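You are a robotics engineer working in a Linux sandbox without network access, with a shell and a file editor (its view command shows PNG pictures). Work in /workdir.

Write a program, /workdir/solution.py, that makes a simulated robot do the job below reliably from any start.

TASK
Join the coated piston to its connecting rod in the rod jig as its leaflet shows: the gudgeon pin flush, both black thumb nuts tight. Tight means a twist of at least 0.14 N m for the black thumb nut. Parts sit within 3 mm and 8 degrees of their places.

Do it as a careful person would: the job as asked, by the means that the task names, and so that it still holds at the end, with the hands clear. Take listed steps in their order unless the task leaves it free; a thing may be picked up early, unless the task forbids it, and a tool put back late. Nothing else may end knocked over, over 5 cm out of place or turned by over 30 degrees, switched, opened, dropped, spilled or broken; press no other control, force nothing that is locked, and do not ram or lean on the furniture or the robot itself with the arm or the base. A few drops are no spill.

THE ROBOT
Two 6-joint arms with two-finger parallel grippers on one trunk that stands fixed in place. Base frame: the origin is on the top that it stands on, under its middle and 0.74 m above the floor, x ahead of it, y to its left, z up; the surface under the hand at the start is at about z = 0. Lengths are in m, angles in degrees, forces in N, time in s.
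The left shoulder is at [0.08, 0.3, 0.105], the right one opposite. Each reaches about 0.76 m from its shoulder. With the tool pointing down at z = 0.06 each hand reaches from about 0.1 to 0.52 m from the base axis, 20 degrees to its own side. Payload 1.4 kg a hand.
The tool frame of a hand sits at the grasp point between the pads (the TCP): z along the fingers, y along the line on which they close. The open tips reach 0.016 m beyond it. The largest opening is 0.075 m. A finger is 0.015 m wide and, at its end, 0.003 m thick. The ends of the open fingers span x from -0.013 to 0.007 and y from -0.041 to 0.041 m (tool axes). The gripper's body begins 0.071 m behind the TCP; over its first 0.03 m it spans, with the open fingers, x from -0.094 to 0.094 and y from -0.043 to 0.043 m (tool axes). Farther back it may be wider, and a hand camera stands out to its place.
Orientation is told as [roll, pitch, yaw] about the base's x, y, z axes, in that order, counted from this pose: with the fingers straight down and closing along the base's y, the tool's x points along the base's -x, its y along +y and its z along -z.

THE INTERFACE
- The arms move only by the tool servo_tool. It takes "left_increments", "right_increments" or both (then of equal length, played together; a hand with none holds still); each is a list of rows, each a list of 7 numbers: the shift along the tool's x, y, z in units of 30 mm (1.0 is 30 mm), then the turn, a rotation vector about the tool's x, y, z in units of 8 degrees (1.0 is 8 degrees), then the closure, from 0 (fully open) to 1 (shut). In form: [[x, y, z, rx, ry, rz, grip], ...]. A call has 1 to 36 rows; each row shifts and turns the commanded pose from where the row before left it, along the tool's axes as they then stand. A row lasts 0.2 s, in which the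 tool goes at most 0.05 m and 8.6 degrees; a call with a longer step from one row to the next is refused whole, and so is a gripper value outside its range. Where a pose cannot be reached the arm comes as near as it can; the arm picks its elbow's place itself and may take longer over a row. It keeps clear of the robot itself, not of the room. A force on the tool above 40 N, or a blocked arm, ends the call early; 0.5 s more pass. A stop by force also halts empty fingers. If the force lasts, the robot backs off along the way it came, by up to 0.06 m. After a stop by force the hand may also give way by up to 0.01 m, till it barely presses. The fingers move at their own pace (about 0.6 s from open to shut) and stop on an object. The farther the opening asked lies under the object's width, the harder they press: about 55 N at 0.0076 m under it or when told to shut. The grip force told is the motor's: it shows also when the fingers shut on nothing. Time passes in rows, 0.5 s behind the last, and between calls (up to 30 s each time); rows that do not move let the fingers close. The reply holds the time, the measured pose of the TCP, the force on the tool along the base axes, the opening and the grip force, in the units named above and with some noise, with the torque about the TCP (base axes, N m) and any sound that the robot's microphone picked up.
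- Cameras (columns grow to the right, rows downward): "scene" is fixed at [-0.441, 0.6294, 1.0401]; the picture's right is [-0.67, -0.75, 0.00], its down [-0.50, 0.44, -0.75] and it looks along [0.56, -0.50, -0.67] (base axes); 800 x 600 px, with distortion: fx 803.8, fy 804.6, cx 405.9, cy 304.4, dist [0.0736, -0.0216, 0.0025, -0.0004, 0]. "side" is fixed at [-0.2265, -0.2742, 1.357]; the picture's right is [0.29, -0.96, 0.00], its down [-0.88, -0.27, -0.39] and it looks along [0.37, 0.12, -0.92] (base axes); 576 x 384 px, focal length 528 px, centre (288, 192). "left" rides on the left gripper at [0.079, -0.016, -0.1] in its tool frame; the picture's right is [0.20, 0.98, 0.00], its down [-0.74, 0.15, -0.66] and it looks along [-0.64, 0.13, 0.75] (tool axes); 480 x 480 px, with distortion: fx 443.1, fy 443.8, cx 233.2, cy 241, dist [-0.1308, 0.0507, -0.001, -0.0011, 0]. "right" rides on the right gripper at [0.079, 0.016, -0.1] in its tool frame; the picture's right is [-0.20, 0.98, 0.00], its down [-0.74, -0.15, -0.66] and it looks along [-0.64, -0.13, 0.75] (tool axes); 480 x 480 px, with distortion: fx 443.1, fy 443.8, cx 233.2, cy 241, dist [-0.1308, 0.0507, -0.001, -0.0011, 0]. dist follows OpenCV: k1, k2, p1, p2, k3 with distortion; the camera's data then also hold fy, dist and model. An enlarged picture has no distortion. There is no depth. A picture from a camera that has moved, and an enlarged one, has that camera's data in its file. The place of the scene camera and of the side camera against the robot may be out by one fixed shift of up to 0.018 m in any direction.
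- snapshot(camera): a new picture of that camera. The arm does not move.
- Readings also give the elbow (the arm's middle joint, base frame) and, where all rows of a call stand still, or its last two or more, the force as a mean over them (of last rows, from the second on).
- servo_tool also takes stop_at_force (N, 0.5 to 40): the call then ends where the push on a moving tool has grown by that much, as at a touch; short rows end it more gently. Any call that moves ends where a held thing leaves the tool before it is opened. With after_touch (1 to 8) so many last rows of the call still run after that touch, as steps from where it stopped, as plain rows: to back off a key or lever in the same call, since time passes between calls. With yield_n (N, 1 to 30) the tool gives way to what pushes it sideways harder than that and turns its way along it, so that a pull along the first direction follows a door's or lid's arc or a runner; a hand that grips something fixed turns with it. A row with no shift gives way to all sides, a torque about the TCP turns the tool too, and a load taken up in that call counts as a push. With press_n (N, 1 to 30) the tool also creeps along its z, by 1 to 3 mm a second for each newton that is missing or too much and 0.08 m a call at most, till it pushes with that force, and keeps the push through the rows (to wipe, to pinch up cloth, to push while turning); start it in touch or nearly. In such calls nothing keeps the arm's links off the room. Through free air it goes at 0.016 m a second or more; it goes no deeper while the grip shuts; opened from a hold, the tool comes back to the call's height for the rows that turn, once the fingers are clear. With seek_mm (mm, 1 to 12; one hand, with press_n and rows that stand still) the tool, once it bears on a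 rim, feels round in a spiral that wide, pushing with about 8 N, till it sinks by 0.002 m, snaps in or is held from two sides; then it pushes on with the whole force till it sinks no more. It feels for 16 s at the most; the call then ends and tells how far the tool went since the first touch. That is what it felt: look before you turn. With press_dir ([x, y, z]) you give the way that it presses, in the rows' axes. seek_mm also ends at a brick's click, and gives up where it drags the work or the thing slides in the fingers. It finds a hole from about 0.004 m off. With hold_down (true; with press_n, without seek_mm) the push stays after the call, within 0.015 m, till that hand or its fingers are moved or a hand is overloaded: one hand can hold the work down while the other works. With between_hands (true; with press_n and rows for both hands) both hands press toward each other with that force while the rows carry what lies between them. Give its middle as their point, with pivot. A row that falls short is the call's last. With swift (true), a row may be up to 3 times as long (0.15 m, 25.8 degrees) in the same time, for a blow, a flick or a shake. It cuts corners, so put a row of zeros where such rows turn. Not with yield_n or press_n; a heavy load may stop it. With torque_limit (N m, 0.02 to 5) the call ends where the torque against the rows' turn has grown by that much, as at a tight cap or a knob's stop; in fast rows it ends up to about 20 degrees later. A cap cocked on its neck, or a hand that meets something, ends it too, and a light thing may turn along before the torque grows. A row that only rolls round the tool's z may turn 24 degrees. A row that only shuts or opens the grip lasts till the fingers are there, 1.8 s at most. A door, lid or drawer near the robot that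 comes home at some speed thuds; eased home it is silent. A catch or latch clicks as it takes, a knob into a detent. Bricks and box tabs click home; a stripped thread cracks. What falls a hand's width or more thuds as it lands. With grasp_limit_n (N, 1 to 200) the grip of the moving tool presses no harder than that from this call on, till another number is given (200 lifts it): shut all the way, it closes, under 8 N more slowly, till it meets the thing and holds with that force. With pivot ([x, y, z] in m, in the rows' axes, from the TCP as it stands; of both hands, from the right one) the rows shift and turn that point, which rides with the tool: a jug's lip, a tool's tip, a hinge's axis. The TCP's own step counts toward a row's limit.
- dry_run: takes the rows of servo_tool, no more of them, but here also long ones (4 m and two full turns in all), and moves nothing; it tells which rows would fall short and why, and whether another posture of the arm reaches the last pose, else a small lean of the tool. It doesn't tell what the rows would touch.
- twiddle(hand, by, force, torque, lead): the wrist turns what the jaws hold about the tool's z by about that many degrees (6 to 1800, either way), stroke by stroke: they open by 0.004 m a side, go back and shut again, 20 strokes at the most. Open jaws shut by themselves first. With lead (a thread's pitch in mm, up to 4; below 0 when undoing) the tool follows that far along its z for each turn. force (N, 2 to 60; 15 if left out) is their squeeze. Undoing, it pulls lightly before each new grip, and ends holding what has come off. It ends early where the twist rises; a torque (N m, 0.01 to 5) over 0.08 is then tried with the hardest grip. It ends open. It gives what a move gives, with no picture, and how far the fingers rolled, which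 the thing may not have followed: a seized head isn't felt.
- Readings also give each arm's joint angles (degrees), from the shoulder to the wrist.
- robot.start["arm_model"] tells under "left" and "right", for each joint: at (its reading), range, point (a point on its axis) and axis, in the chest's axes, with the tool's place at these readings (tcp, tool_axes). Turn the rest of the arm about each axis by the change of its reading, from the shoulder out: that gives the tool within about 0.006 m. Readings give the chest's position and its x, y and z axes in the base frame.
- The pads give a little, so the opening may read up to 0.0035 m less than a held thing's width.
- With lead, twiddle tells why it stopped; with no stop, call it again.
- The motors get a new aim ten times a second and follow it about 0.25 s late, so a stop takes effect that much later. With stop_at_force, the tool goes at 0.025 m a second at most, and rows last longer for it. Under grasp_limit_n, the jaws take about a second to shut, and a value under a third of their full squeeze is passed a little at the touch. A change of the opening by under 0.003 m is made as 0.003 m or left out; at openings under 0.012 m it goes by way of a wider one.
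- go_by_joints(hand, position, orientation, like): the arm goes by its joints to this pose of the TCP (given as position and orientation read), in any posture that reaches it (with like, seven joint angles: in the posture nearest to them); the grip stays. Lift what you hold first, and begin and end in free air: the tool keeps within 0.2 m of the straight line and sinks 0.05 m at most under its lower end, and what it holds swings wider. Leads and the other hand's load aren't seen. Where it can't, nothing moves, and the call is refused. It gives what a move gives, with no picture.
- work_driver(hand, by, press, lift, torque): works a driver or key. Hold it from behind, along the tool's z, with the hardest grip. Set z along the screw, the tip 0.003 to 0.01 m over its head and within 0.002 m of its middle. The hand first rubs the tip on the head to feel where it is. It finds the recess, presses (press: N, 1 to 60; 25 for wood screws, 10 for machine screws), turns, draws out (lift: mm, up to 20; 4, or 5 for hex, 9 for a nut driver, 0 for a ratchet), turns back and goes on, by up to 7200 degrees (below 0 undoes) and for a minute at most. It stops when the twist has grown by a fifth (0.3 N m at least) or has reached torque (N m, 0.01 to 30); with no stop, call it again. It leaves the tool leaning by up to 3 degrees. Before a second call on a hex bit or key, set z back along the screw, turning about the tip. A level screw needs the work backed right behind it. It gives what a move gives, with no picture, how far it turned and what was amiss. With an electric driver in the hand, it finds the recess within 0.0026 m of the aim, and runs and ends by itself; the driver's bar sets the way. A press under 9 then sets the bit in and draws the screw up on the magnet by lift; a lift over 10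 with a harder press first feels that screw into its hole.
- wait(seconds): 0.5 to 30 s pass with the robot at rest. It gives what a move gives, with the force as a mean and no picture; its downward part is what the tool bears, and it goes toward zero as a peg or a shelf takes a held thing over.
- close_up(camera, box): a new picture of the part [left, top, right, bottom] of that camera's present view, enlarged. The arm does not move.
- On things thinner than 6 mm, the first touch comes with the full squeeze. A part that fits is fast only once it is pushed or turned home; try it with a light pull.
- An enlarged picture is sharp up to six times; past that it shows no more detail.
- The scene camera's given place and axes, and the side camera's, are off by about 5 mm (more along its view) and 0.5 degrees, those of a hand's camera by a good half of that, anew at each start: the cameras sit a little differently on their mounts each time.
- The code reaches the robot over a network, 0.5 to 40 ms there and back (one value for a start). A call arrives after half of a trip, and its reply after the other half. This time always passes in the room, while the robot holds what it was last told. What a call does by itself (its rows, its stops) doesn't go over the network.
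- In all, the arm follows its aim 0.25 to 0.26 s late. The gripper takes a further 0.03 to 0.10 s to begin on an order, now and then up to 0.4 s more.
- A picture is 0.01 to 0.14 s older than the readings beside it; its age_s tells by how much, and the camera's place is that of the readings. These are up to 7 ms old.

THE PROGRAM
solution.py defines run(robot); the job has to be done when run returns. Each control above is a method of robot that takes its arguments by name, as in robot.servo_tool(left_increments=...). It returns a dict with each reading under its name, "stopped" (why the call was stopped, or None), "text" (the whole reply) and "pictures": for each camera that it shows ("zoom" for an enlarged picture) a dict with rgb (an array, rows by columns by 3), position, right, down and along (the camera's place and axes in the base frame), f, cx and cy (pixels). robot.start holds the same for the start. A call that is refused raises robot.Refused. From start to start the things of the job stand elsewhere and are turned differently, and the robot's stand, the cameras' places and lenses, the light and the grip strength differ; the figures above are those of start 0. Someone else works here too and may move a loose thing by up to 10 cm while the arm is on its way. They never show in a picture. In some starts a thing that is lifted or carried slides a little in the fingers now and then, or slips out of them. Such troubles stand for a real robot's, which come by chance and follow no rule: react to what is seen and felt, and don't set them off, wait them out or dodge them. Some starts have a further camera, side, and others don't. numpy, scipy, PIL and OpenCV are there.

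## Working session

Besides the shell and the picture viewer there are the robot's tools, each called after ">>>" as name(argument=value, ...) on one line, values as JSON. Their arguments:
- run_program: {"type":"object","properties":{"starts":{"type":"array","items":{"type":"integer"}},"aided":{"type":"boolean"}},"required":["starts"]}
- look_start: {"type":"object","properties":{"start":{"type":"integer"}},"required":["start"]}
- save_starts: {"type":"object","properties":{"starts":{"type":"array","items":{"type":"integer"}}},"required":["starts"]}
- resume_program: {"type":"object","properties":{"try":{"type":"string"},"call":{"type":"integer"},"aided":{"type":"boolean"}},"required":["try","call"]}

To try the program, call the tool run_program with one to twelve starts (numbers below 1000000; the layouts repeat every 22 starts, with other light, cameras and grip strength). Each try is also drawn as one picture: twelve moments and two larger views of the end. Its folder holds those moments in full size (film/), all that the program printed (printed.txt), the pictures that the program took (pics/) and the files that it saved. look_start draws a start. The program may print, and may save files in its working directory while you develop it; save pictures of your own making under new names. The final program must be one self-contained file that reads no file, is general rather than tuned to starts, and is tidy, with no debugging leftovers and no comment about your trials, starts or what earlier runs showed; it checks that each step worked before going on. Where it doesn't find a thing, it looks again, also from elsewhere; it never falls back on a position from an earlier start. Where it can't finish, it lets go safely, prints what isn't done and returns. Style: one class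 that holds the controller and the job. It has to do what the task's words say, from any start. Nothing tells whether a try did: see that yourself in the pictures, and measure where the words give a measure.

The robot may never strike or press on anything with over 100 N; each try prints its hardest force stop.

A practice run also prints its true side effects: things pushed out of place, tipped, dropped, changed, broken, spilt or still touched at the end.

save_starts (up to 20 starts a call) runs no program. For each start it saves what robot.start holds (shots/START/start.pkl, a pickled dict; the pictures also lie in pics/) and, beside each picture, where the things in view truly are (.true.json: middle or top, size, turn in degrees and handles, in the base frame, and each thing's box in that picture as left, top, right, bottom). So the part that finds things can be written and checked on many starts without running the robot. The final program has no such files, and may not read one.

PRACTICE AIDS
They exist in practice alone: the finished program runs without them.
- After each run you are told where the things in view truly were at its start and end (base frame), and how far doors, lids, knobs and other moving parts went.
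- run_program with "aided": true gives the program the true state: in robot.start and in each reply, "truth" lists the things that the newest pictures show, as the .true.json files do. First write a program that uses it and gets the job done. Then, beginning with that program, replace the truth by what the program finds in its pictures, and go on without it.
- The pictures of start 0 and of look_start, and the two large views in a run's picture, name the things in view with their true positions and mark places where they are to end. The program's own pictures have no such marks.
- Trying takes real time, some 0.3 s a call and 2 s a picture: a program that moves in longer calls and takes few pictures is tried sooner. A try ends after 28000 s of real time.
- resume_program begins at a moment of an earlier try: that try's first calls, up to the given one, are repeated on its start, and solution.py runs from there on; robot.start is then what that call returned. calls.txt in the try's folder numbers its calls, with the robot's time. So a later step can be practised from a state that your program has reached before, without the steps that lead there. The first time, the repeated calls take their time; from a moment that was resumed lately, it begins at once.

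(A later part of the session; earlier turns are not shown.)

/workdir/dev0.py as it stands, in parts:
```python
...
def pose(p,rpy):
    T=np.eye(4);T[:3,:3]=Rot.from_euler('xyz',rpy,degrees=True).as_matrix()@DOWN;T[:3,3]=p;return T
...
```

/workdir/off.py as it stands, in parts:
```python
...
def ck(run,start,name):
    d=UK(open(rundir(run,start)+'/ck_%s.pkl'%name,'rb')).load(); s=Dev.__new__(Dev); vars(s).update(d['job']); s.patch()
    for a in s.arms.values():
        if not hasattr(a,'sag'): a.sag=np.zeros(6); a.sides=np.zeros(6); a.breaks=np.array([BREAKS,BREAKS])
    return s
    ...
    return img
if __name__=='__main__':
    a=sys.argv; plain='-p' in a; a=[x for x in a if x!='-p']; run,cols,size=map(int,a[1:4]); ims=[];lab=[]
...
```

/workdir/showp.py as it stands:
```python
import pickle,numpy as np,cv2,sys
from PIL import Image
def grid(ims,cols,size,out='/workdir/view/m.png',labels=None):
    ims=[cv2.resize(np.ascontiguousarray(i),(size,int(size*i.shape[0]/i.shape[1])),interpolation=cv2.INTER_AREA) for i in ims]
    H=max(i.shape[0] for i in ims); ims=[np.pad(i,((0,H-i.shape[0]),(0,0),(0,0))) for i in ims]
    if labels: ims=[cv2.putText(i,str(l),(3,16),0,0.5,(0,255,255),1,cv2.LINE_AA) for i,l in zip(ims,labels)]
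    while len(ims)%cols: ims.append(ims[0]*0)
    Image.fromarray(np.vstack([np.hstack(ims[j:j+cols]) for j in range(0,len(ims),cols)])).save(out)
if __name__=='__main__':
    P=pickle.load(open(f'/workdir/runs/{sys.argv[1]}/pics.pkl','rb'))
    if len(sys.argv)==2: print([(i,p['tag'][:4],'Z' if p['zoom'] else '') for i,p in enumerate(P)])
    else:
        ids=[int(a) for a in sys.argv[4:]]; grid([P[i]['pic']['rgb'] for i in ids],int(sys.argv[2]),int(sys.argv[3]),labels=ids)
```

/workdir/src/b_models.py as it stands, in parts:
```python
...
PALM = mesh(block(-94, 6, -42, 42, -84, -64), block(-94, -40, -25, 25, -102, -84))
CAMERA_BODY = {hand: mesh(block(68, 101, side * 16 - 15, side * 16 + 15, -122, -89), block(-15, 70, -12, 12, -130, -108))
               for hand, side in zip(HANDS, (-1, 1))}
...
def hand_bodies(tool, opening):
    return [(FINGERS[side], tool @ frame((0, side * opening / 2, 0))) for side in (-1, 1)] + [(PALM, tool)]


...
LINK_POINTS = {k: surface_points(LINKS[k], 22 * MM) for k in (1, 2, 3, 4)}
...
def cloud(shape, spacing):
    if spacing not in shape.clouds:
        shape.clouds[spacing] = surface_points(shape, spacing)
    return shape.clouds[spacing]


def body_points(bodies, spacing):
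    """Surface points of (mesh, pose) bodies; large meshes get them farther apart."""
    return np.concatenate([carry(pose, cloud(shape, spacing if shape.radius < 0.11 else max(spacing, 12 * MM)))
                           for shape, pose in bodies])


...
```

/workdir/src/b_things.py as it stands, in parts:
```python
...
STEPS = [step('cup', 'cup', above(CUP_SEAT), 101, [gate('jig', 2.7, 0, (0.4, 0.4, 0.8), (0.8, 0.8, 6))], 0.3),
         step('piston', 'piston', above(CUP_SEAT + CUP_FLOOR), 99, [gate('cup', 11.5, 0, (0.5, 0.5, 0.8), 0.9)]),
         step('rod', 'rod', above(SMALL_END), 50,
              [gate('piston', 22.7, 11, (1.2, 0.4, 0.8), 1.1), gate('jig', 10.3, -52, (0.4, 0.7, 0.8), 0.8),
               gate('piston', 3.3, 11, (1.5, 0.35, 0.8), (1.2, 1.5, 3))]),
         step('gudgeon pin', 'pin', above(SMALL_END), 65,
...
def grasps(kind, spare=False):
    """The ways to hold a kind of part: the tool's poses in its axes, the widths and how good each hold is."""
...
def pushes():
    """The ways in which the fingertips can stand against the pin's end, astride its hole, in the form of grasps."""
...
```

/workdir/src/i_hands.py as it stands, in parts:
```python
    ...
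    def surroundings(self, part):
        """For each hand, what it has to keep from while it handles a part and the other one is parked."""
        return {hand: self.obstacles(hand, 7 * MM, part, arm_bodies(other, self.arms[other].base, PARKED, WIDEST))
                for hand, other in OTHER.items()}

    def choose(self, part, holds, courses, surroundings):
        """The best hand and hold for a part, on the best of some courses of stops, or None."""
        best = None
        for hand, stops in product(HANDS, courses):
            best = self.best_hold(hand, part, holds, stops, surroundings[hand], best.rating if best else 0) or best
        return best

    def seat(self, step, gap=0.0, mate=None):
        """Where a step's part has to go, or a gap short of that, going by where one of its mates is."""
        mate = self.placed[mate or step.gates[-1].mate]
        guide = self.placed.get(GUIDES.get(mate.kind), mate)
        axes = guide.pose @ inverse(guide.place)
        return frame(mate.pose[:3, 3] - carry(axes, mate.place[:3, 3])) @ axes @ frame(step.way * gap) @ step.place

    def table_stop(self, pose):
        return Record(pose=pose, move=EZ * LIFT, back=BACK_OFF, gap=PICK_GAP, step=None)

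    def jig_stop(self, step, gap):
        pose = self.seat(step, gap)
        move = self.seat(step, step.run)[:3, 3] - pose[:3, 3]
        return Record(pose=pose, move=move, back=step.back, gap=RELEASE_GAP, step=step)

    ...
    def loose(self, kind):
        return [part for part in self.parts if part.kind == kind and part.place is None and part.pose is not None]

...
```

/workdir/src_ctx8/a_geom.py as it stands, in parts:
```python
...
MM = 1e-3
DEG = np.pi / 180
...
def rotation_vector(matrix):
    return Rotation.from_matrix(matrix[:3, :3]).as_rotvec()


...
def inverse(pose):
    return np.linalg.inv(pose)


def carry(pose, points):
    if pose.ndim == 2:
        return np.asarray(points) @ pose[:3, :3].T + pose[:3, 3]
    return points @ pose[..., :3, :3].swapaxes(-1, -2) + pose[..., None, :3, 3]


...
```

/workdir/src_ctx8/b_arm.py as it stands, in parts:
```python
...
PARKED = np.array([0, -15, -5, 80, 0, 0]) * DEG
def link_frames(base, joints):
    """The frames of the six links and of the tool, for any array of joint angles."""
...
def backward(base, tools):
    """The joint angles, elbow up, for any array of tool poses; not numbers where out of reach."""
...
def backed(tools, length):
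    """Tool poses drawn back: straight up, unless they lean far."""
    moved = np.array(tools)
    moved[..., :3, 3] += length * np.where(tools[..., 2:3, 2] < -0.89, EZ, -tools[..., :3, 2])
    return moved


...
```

View /workdir/view/m.png

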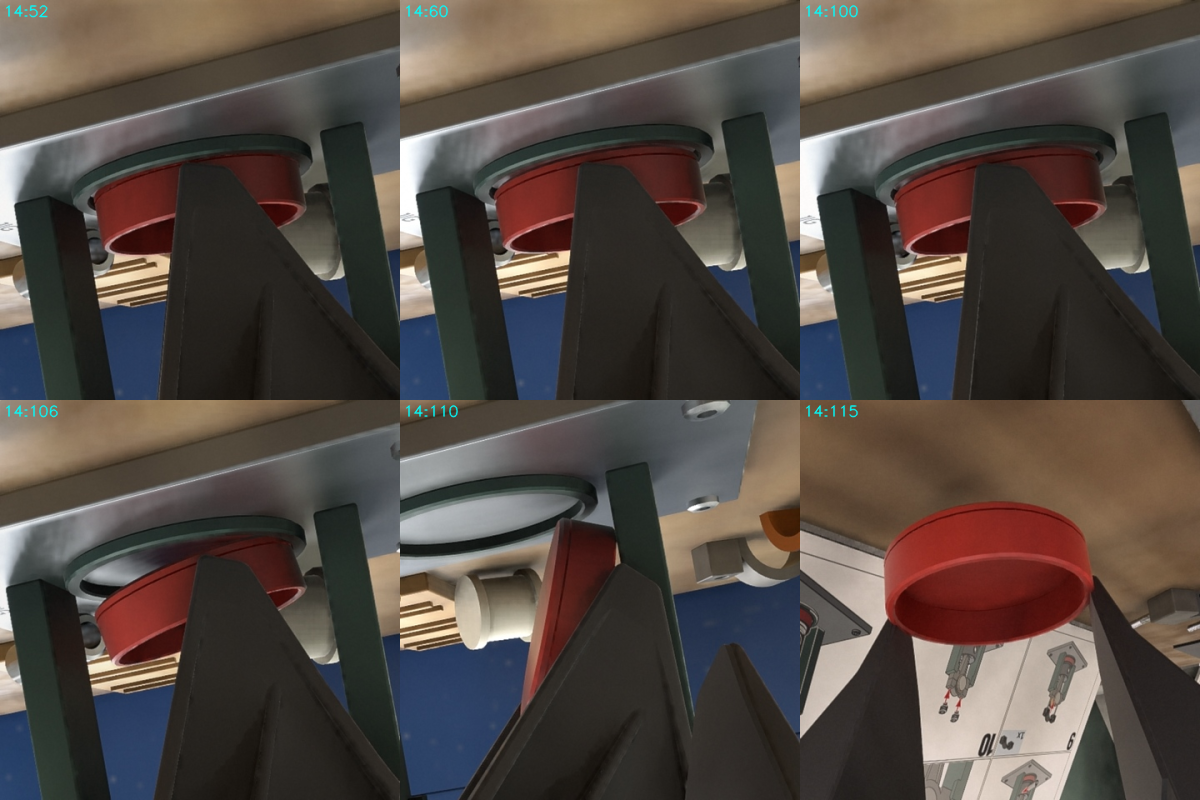

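```bash
cd /workdir && cat > t67.py <<'EOF'
from off import *
def report(j,hand,tool,opening,part):
    arm=j.arms[hand]; q=backward(arm.base,tool); fr=link_frames(arm.base,q)
    B=dict(fing=body_points(hand_bodies(tool,opening)[:2],3*MM),palm=carry(tool,cloud(PALM,6*MM)),cam=carry(tool,cloud(CAMERA_BODY[hand],6*MM)),links=np.concatenate([carry(fr[k],LINK_POINTS[k]) for k in LINK_POINTS]))
    O={**j.room,**{'%s%d'%(t.kind,k):(t.shape,t.pose) for k,t in enumerate([j.jig,*j.parts]) if t is not part and t.pose is not None}}
    out=[]
    for n,o in O.items():
        T=cKDTree(body_points([o],2*MM))
        for b,P in B.items():
            d=T.query(P)[0].min()
            if d<dict(fing=.004,palm=.008,cam=.008,links=.014)[b]: out.append('%s-%s %.1f'%(b,n,d*1e3))
    return out
if __name__=='__main__':
    j=ck(27,14,'survey')
    for a in j.arms.values(): a.read=PARKED.copy()
    for p in j.parts: print(p.kind,carry(inverse(j.jig.pose),p.pose[:3,3])*1e3)
    print('leaflet',(inverse(j.jig.pose)@j.room['leaflet'][1])[:3,3]*1e3,rotation_vector(inverse(j.jig.pose)@j.room['leaflet'][1])/DEG,j.jig.pose[:3,3])
    q=j.loose('cup')[0]; S=j.surroundings(q)
    for least in (2,1.2,.7,.4):
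        j.least_room=least*MM; t=time.time()
        p=j.choose(q,grasps('cup'),[[j.table_stop(q.pose)]],S); print(least,p and (p.hand,p.rating,(q.pose@p.tools[0])[:3,2],(q.pose@p.tools[0])[:3,0]),time.time()-t)
        if p:
            for L in (0,.009,.022,.045): print('   ',L,report(j,p.hand,backed(q.pose@p.tools[0],L),p.width+.01,q))
    j=ck(27,14,'gudgeon_pin')
    for a in j.arms.values(): a.read=PARKED.copy()
    q=j.loose('pin')[0]; S=j.surroundings(q)
    for step in STEPS[3]:
      for least in (2,1.2,.7,.4,.1):
        j.least_room=least*MM
        stop=j.jig_stop(step,3*MM); stop.move,stop.back,stop.gap=stop.move*.033/step.run,0,0
        p=j.choose(q,pushes(),[[stop]],S); print('push',step.way,least,p and (p.hand,round(p.rating,1),p.tools[0][:3,2],p.tools[0][:3,1]))
        if p:
            for L in (3,15,36): print('   ',L,report(j,p.hand,j.seat(step,L*MM)@p.tools[0],p.width,q))
            break
EOF
python t67.py
```

```text
cup [134.37  -4.34   0.07]
piston [-68.9  283.85   0.23]
rod [ 69.92 171.63   8.02]
shell [ 107.09 -126.87    0.03]
shell [-172.66  -86.86   19.52]
spool [ 19.02 -48.87  24.46]
cap [  96.49 -197.57    0.14]
pin [-62.27 -62.22  10.73]
nut [ 180.45 -217.37    0.05]
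nut [-26.49 100.62   0.06]
leaflet [198.91  22.37   0.76] [-0.21 -0.09 -0.95] [ 0.34 -0.12  0.  ]
2 ('right', np.float64(13.60676813237751), array([ 0.09,  0.15, -0.98]), array([-0.51, -0.84, -0.18])) 0.7000517845153809
    0 []
    0.009 []
    0.022 []
    0.045 []
1.2 ('right', np.float64(13.60676813237751), array([ 0.09,  0.15, -0.98]), array([-0.51, -0.84, -0.18])) 0.5620713233947754
    0 []
    0.009 []
    0.022 []
    0.045 []
0.7 ('right', np.float64(13.60676813237751), array([ 0.09,  0.15, -0.98]), array([-0.51, -0.84, -0.18])) 0.5879402160644531
    0 []
    0.009 []
    0.022 []
    0.045 []
0.4 ('right', np.float64(13.60676813237751), array([ 0.09,  0.15, -0.98]), array([-0.51, -0.84, -0.18])) 0.6351280212402344
    0 []
    0.009 []
    0.022 []
    0.045 []
push [0. 1. 0.] 2 ('left', np.float64(9.4), array([ 0.  , -0.82, -0.57]), array([ 1., -0.,  0.]))
    3 ['fing-piston2 3.9']
    15 []
    36 []
push [-0. -1. -0.] 2 None
push [-0. -1. -0.] 1.2 None
push [-0. -1. -0.] 0.7 ('right', np.float64(6.8), array([ 0.58,  0.42, -0.69]), array([ 0.77, -0.  ,  0.64]))
    3 ['fing-spool6 1.4']
    15 ['fing-spool6 1.5']
    36 []
```

```bash
cd /workdir && sed -n '141,260p' runs/027_start15/log.txt | grep -v "#[0-9]* r" | cut -c1-125 | head -75; sed -n '700,724p' runs/027_start15/log.txt | cut -c1-150
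```

```text
PICK rod rod left 19.2 at [127.82  -2.64  11.1 ] tilts [4, 85] tcp [ 0.    8.53 88.73] z [ 0.   -1.   -0.09] x [ 0.    0.09 -
  grip left 71.0 -> 71.1 0.0
  #107 l   rod 53/408 3.9
  settle True 0 1.8 -> [-0.24 -1.00  1.52 |-0.37 -0.15  0.01] F [-1.0, 0.8, -1.1]
  #108 l   rod 54/508 1.1
  settle True 3 1.9 -> [-0.65  0.12 -0.09 | 0.03 -0.28 -0.20] F [-0.6, -0.5, -0.1]
  #109 l   rod 55/578 1.6
  settle True 4 1.9 -> [-0.08  0.11  0.22 | 0.14 -0.47  0.01] F [1.5, 1.1, -0.3]
  grip left 0.0 -> 60.2 49.9
  #110 l   rod 54/561 0.5
  #111 l [-3.93  1.55 45.77 | 1.14  0.67 -0.50]  rod 63/578 0.7
 watcher True az 169 el 25 d 249
  #112 l [-3.51  0.80 47.00 | 1.01  0.47 -0.48]  rod 64/579 0.0
  settle True 7 6.5 -> [ 0.15  0.30 -0.15 | 0.03  0.65  0.15] F [1.4, -2.2, -1.9]
  #114 l [ 0.66 -0.68 44.03 |-0.20 -0.76 -0.07]  rod 64/578 0.0
  #116 l [ 1.47  2.19 37.12 |-0.41 -0.31  0.28]  rod 64/580 0.0
  settle True 1 3.9 -> [ 0.74 -0.71 -0.09 | 0.28  0.32 -0.38] F [0.4, 0.8, -1.6]
  #118 l [-0.53  0.63 36.67 |-0.31 -0.37  0.44]  rod 64/578 0.0
  #120 l [ 1.76  0.28 35.05 |-0.54 -0.58  0.21]  rod 65/582 0.0
  #122 l [-1.36 -0.30 29.28 |-0.02 -0.10 -0.10]  jig 68/113 3.4 rod 65/584 0.0
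 watcher True az -149 el 57 d 256
  #124 l [-1.16 -1.13 29.80 |-0.10 -0.14 -0.25]  jig 67/107 0.5 rod 63/578 0.2
 thread piston 22.700000000000003
  settle True 3 4.4 -> [ 0.16  0.05  0.59 |-0.03 -0.25 -0.65] F [-0.5, 1.6, -2.1]
  #126 l [-0.37 -0.10 25.25 | 0.06  0.21  0.56]  jig 71/164 0.8 rod 64/563 0.3
  settle False 16 1.2 -> [-0.16 -0.16  0.79 |-0.22  0.26 -0.40] F [-3.6, 2.3, -0.5]
  #128 l [-0.46 -0.10 23.12 | 0.28 -0.26  0.29]  jig 72/186 1.1 rod 64/570 0.1
  settle True 3 1.2 -> [ 0.72  0.09  0.31 |-0.28  0.33 -0.54] F [0.2, 0.1, -1.2]
  #130 l [ 0.03  0.18 24.23 | 0.27 -0.36  0.58]  jig 73/172 0.6 rod 64/569 0.0
  settle True 1 3.9 -> [-0.91  0.10  0.14 |-0.40  0.28 -0.66] F [0.1, 0.8, -2.3]
  #132 l [ 0.41 -0.22 19.99 | 0.42 -0.25  0.54]  jig 73/260 0.8 rod 64/565 0.1
 through
 watcher True az -148 el 23 d 221
  #134 l [ 1.41 -1.73 20.36 | 0.39 -0.01  0.90]  jig 73/245 0.3 rod 65/571 0.3
  settle True 4 4.4 -> [ 0.43  0.18  0.82 |-0.63  0.46 -0.70] F [-2.6, 3.6, -3.4]
  #136 l [ 0.65  0.30 15.51 | 0.55 -0.51  0.98]  jig 73/360 1.5 rod 65/582 0.3
 watcher True az -145 el 29 d 243
  #138 l [ 0.67  0.09 16.14 | 0.49 -0.48  0.95]  jig 73/352 0.1 rod 65/572 0.0
 thread jig 10.3
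  settle False 8 4.1 -> [-0.18 -0.15 -1.24 |-0.65  0.24 -0.78] F [-1.8, 2.3, -1.5]
  #140 l [-0.12  0.06 13.54 | 0.69 -0.27  0.77]  jig 75/384 0.3 rod 65/576 0.0
  settle True 2 1.8 -> [ 0.04  0.08 -0.35 |-0.56  0.27 -0.23] F [-1.9, 0.5, -1.7]
  #142 l [ 0.17  0.35 11.94 | 0.51 -0.31  0.19]  jig 74/406 0.7 rod 65/568 0.1
  settle True 6 4.1 -> [ 0.26 -0.01  0.53 |-0.76  0.00  0.08] F [-1.4, 1.4, -1.7]
  #144 l [ 0.20  0.55  7.41 | 0.90  0.00  0.04]  jig 75/432 0.8 rod 62/556 0.2
 through
 watcher True az 165 el 59 d 311
  #146 l [ 0.00  0.50  8.21 | 0.64  0.13 -0.03]  jig 76/429 0.3 rod 63/556 0.0
 watcher True az -162 el 58 d 261
  #148 l [-0.14  0.22  8.51 | 0.73  0.06 -0.34]  jig 72/433 0.1 rod 62/558 0.2
 thread piston 3.3
  settle True 8 3.7 -> [-0.00  0.17 -0.39 |-0.61 -0.30  0.55] F [-0.9, 2.3, -2.4]
  #150 l [-0.25 -0.03  4.88 | 0.79  0.21 -0.62]  jig 73/458 0.7 rod 63/539 0.4
  settle False 6 4.1 -> [ 1.19  1.25 -2.66 |-0.42 -0.32  0.84] F [0.8, -0.9, -1.4]
  #152 l [-0.11  0.51  3.72 | 1.13  0.20 -0.83]  jig 73/468 1.1 rod 63/535 0.8
  settle False 8 2.7 -> [ 1.16 -0.23  0.81 |-1.17 -0.25  0.79] F [0.8, -0.9, -0.9]
  #154 l [ 0.04  0.43  3.75 | 1.30  0.27 -0.91]  jig 72/471 1.2 rod 64/531 0.2
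  settle False 8 2.6 -> [ 1.51 -0.09 -1.36 |-1.24 -0.26  0.80] F [-0.6, 0.4, -1.2]
  #156 l [ 0.28  0.17  6.53 | 1.26  0.19 -0.94]  jig 75/445 0.7 rod 64/541 0.1
  settle False 8 2.8 -> [ 1.38  0.31 -0.24 |-0.91  0.07  0.44] F [-2.2, 1.0, -1.7]
  #158 l [ 0.68  0.44  4.96 | 0.95 -0.08 -0.42]  jig 74/466 1.3 rod 64/538 0.1
  settle False 8 1.8 -> [ 1.91  0.15  0.02 |-0.86  0.00  0.56] F [-1.7, 1.6, -1.7]
  #160 l [ 0.57  0.44  4.74 | 0.89 -0.05 -0.53]  jig 74/469 0.2 rod 64/536 0.0
  settle False 8 1.9 -> [ 1.89  0.16 -0.08 |-0.76 -0.13  1.20] F [0.0, -0.4, -0.7]
  #162 l [ 0.42  0.42  4.57 | 0.79  0.07 -1.13]  jig 74/469 0.4 rod 64/534 0.0
  settle False 8 1.9 -> [ 1.68  0.14  0.02 |-1.02 -0.22  0.83] F [-0.1, -0.8, -2.0]
  #164 l [ 0.38  0.17  4.91 | 0.83  0.21 -0.89]  jig 74/463 0.4 rod 63/543 0.2
  settle False 8 2.1 -> [ 1.79  0.28 -0.19 |-0.77 -0.26  0.92] F [0.7, -1.9, -0.7]
  #166 l [ 0.27 -0.17  4.88 | 0.60  0.27 -0.84]  jig 73/463 0.4 rod 63/540 0.3
  settle False 8 2.2 -> [ 1.72  0.78  0.20 |-0.70 -0.21  1.01] F [-3.2, 3.6, -1.9]
  #168 l [ 0.32 -0.28  4.86 | 0.64  0.25 -0.90]  jig 74/461 0.4 rod 64/546 0.1
  settle False 8 2.2 -> [ 2.00  0.47  0.28 |-0.70 -0.28  1.07] F [-1.3, 0.5, -1.1]
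  #170 l [ 0.38  0.04  4.29 | 0.69  0.19 -0.97]  jig 73/469 0.3 rod 64/537 0.0
  settle False 8 2.0 -> [ 2.14  0.04  0.08 |-0.73 -0.24  0.77] F [2.3, -3.7, -1.0]
  #172 l [ 0.57 -0.13  4.54 | 0.48  0.17 -0.70]  jig 73/463 0.5 rod 63/537 0.3
  #475 r [-3.63  0.04  8.40 | 1.21  4.43 -2.73]  jig 62/496 0.0 pis 49/79 0.7 rod 48/340 0.5
  settle False 1 7.5 -> [ 5.63 -1.10 -3.62 |-1.70 -4.04  3.41] F [-9.1, 9.2, -5.2]
  #476 l [-3.05  1.02  8.89 | 1.06  3.83 -3.63]  jig 63/296 0.6 rod 63/526 0.8
  #477 r [-3.20  0.14  8.67 | 1.05  3.82 -3.44]  jig 62/489 0.0 pis 48/80 0.5 rod 48/341 0.9
  settle False 1 7.2 -> [ 5.15 -0.63 -4.15 |-1.48 -3.50  3.92] F [-8.5, 9.6, -6.0]
  #478 l [-2.95  0.74  8.84 | 0.97  3.52 -4.09]  jig 63/296 0.8 rod 63/529 0.5
  #479 r [-2.86  0.06  8.77 | 0.83  3.51 -3.94]  jig 62/486 0.0 pis 47/86 1.6 rod 49/346 0.2
TROUBLE the rod did not go in
REGROUP rod
  #480 l   jig 67/348 5.5 rod 62/546 1.5
  settle False 8 6.6 -> [-1.99  2.47 -1.25 |-0.42 -0.04  0.49] F [0.6, -0.5, -1.2]
  grip left 67.0 -> 66.9 0.0
  #481 l   jig 63/275 5.2 !rod* 26/433 22.9
TROUBLE in regroup 2, in empty_hands
    self.lay_down(hand)
    ~~~~~~~~~~~~~^^^^^^
  File "solution.py", line 1834, in lay_down
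    return self.put_down(hand, poses[np.argmax(ratings)])
           ~~~~~~~~~~~~~^^^^^^^^^^^^^^^^^^^^^^^^^^^^^^^^^
  File "solution.py", line 1823, in put_down
    raise Trouble('the %s did not stay where it was put' % part.kind)
<run_path>.Trouble: the rod did not stay where it was put

REGROUP rod
regrouped; missing ['rod']
```

```bash
cd /workdir && ls && wc -l src/*.py
```

```text
__pycache__
ba.py
build.sh
cal10.pkl
camu.py
dev0.py
dev1.py
dev2.py
dev3.py
dev4.py
dev5.py
dev6.py
dev7.py
dev8.py
dev_r.py
devlib.py
devtail.py
dv.py
e1.py
e2.py
e3.py
e4.py
ed1.py
ed2.py
ed3.py
ed4.py
ed5.py
ed6.py
finger.pkl
jig.pkl
jigs.pkl
kin.py
mem.txt
mk.sh
mont.py
new_hands.txt
nuts.py
o1.txt
o2.txt
off.py
parts.pkl
parts2.pkl
parts_p.py
pics
play.pkl
plot.py
prof
pulserows.pkl
runs
shots
showp.py
solution.py
src
src_ctx2
src_ctx7
src_ctx8
start0
sub.py
t1.py
t10.py
t11.py
t12.py
t13.py
t14.py
t15.py
t16.py
t17.py
t18.py
t19.py
t2.py
t20.py
t21.py
t22.py
t23.py
t24.py
t25.py
t26.py
t27.py
t28.py
t29.py
t3.py
t30.py
t31.py
t32.py
t33.py
t34.py
t35.py
t36.py
t37.py
t38.py
t39.py
t4.py
t40.py
t41.py
t42.py
t43.py
t5.py
t50.py
t51.py
t52.py
t53.py
t54.py
t55.py
t56.py
t57.py
t58.py
t59.py
t6.py
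t60.py
t61.py
t62.py
t63.py
t64.py
t65.py
t66.py
t67.py
t7.py
t8.py
t9.py
view
which.txt
z13.pkl
   192 src/a_geom.py
   124 src/b_arm.py
    72 src/b_models.py
   222 src/b_things.py
   157 src/c_find.py
   209 src/c_vision.py
   285 src/f_move.py
   265 src/g_look.py
   109 src/h_parts.py
   554 src/i_hands.py
    28 src/j_job.py
     4 src/z_run.py
  2221 total
```

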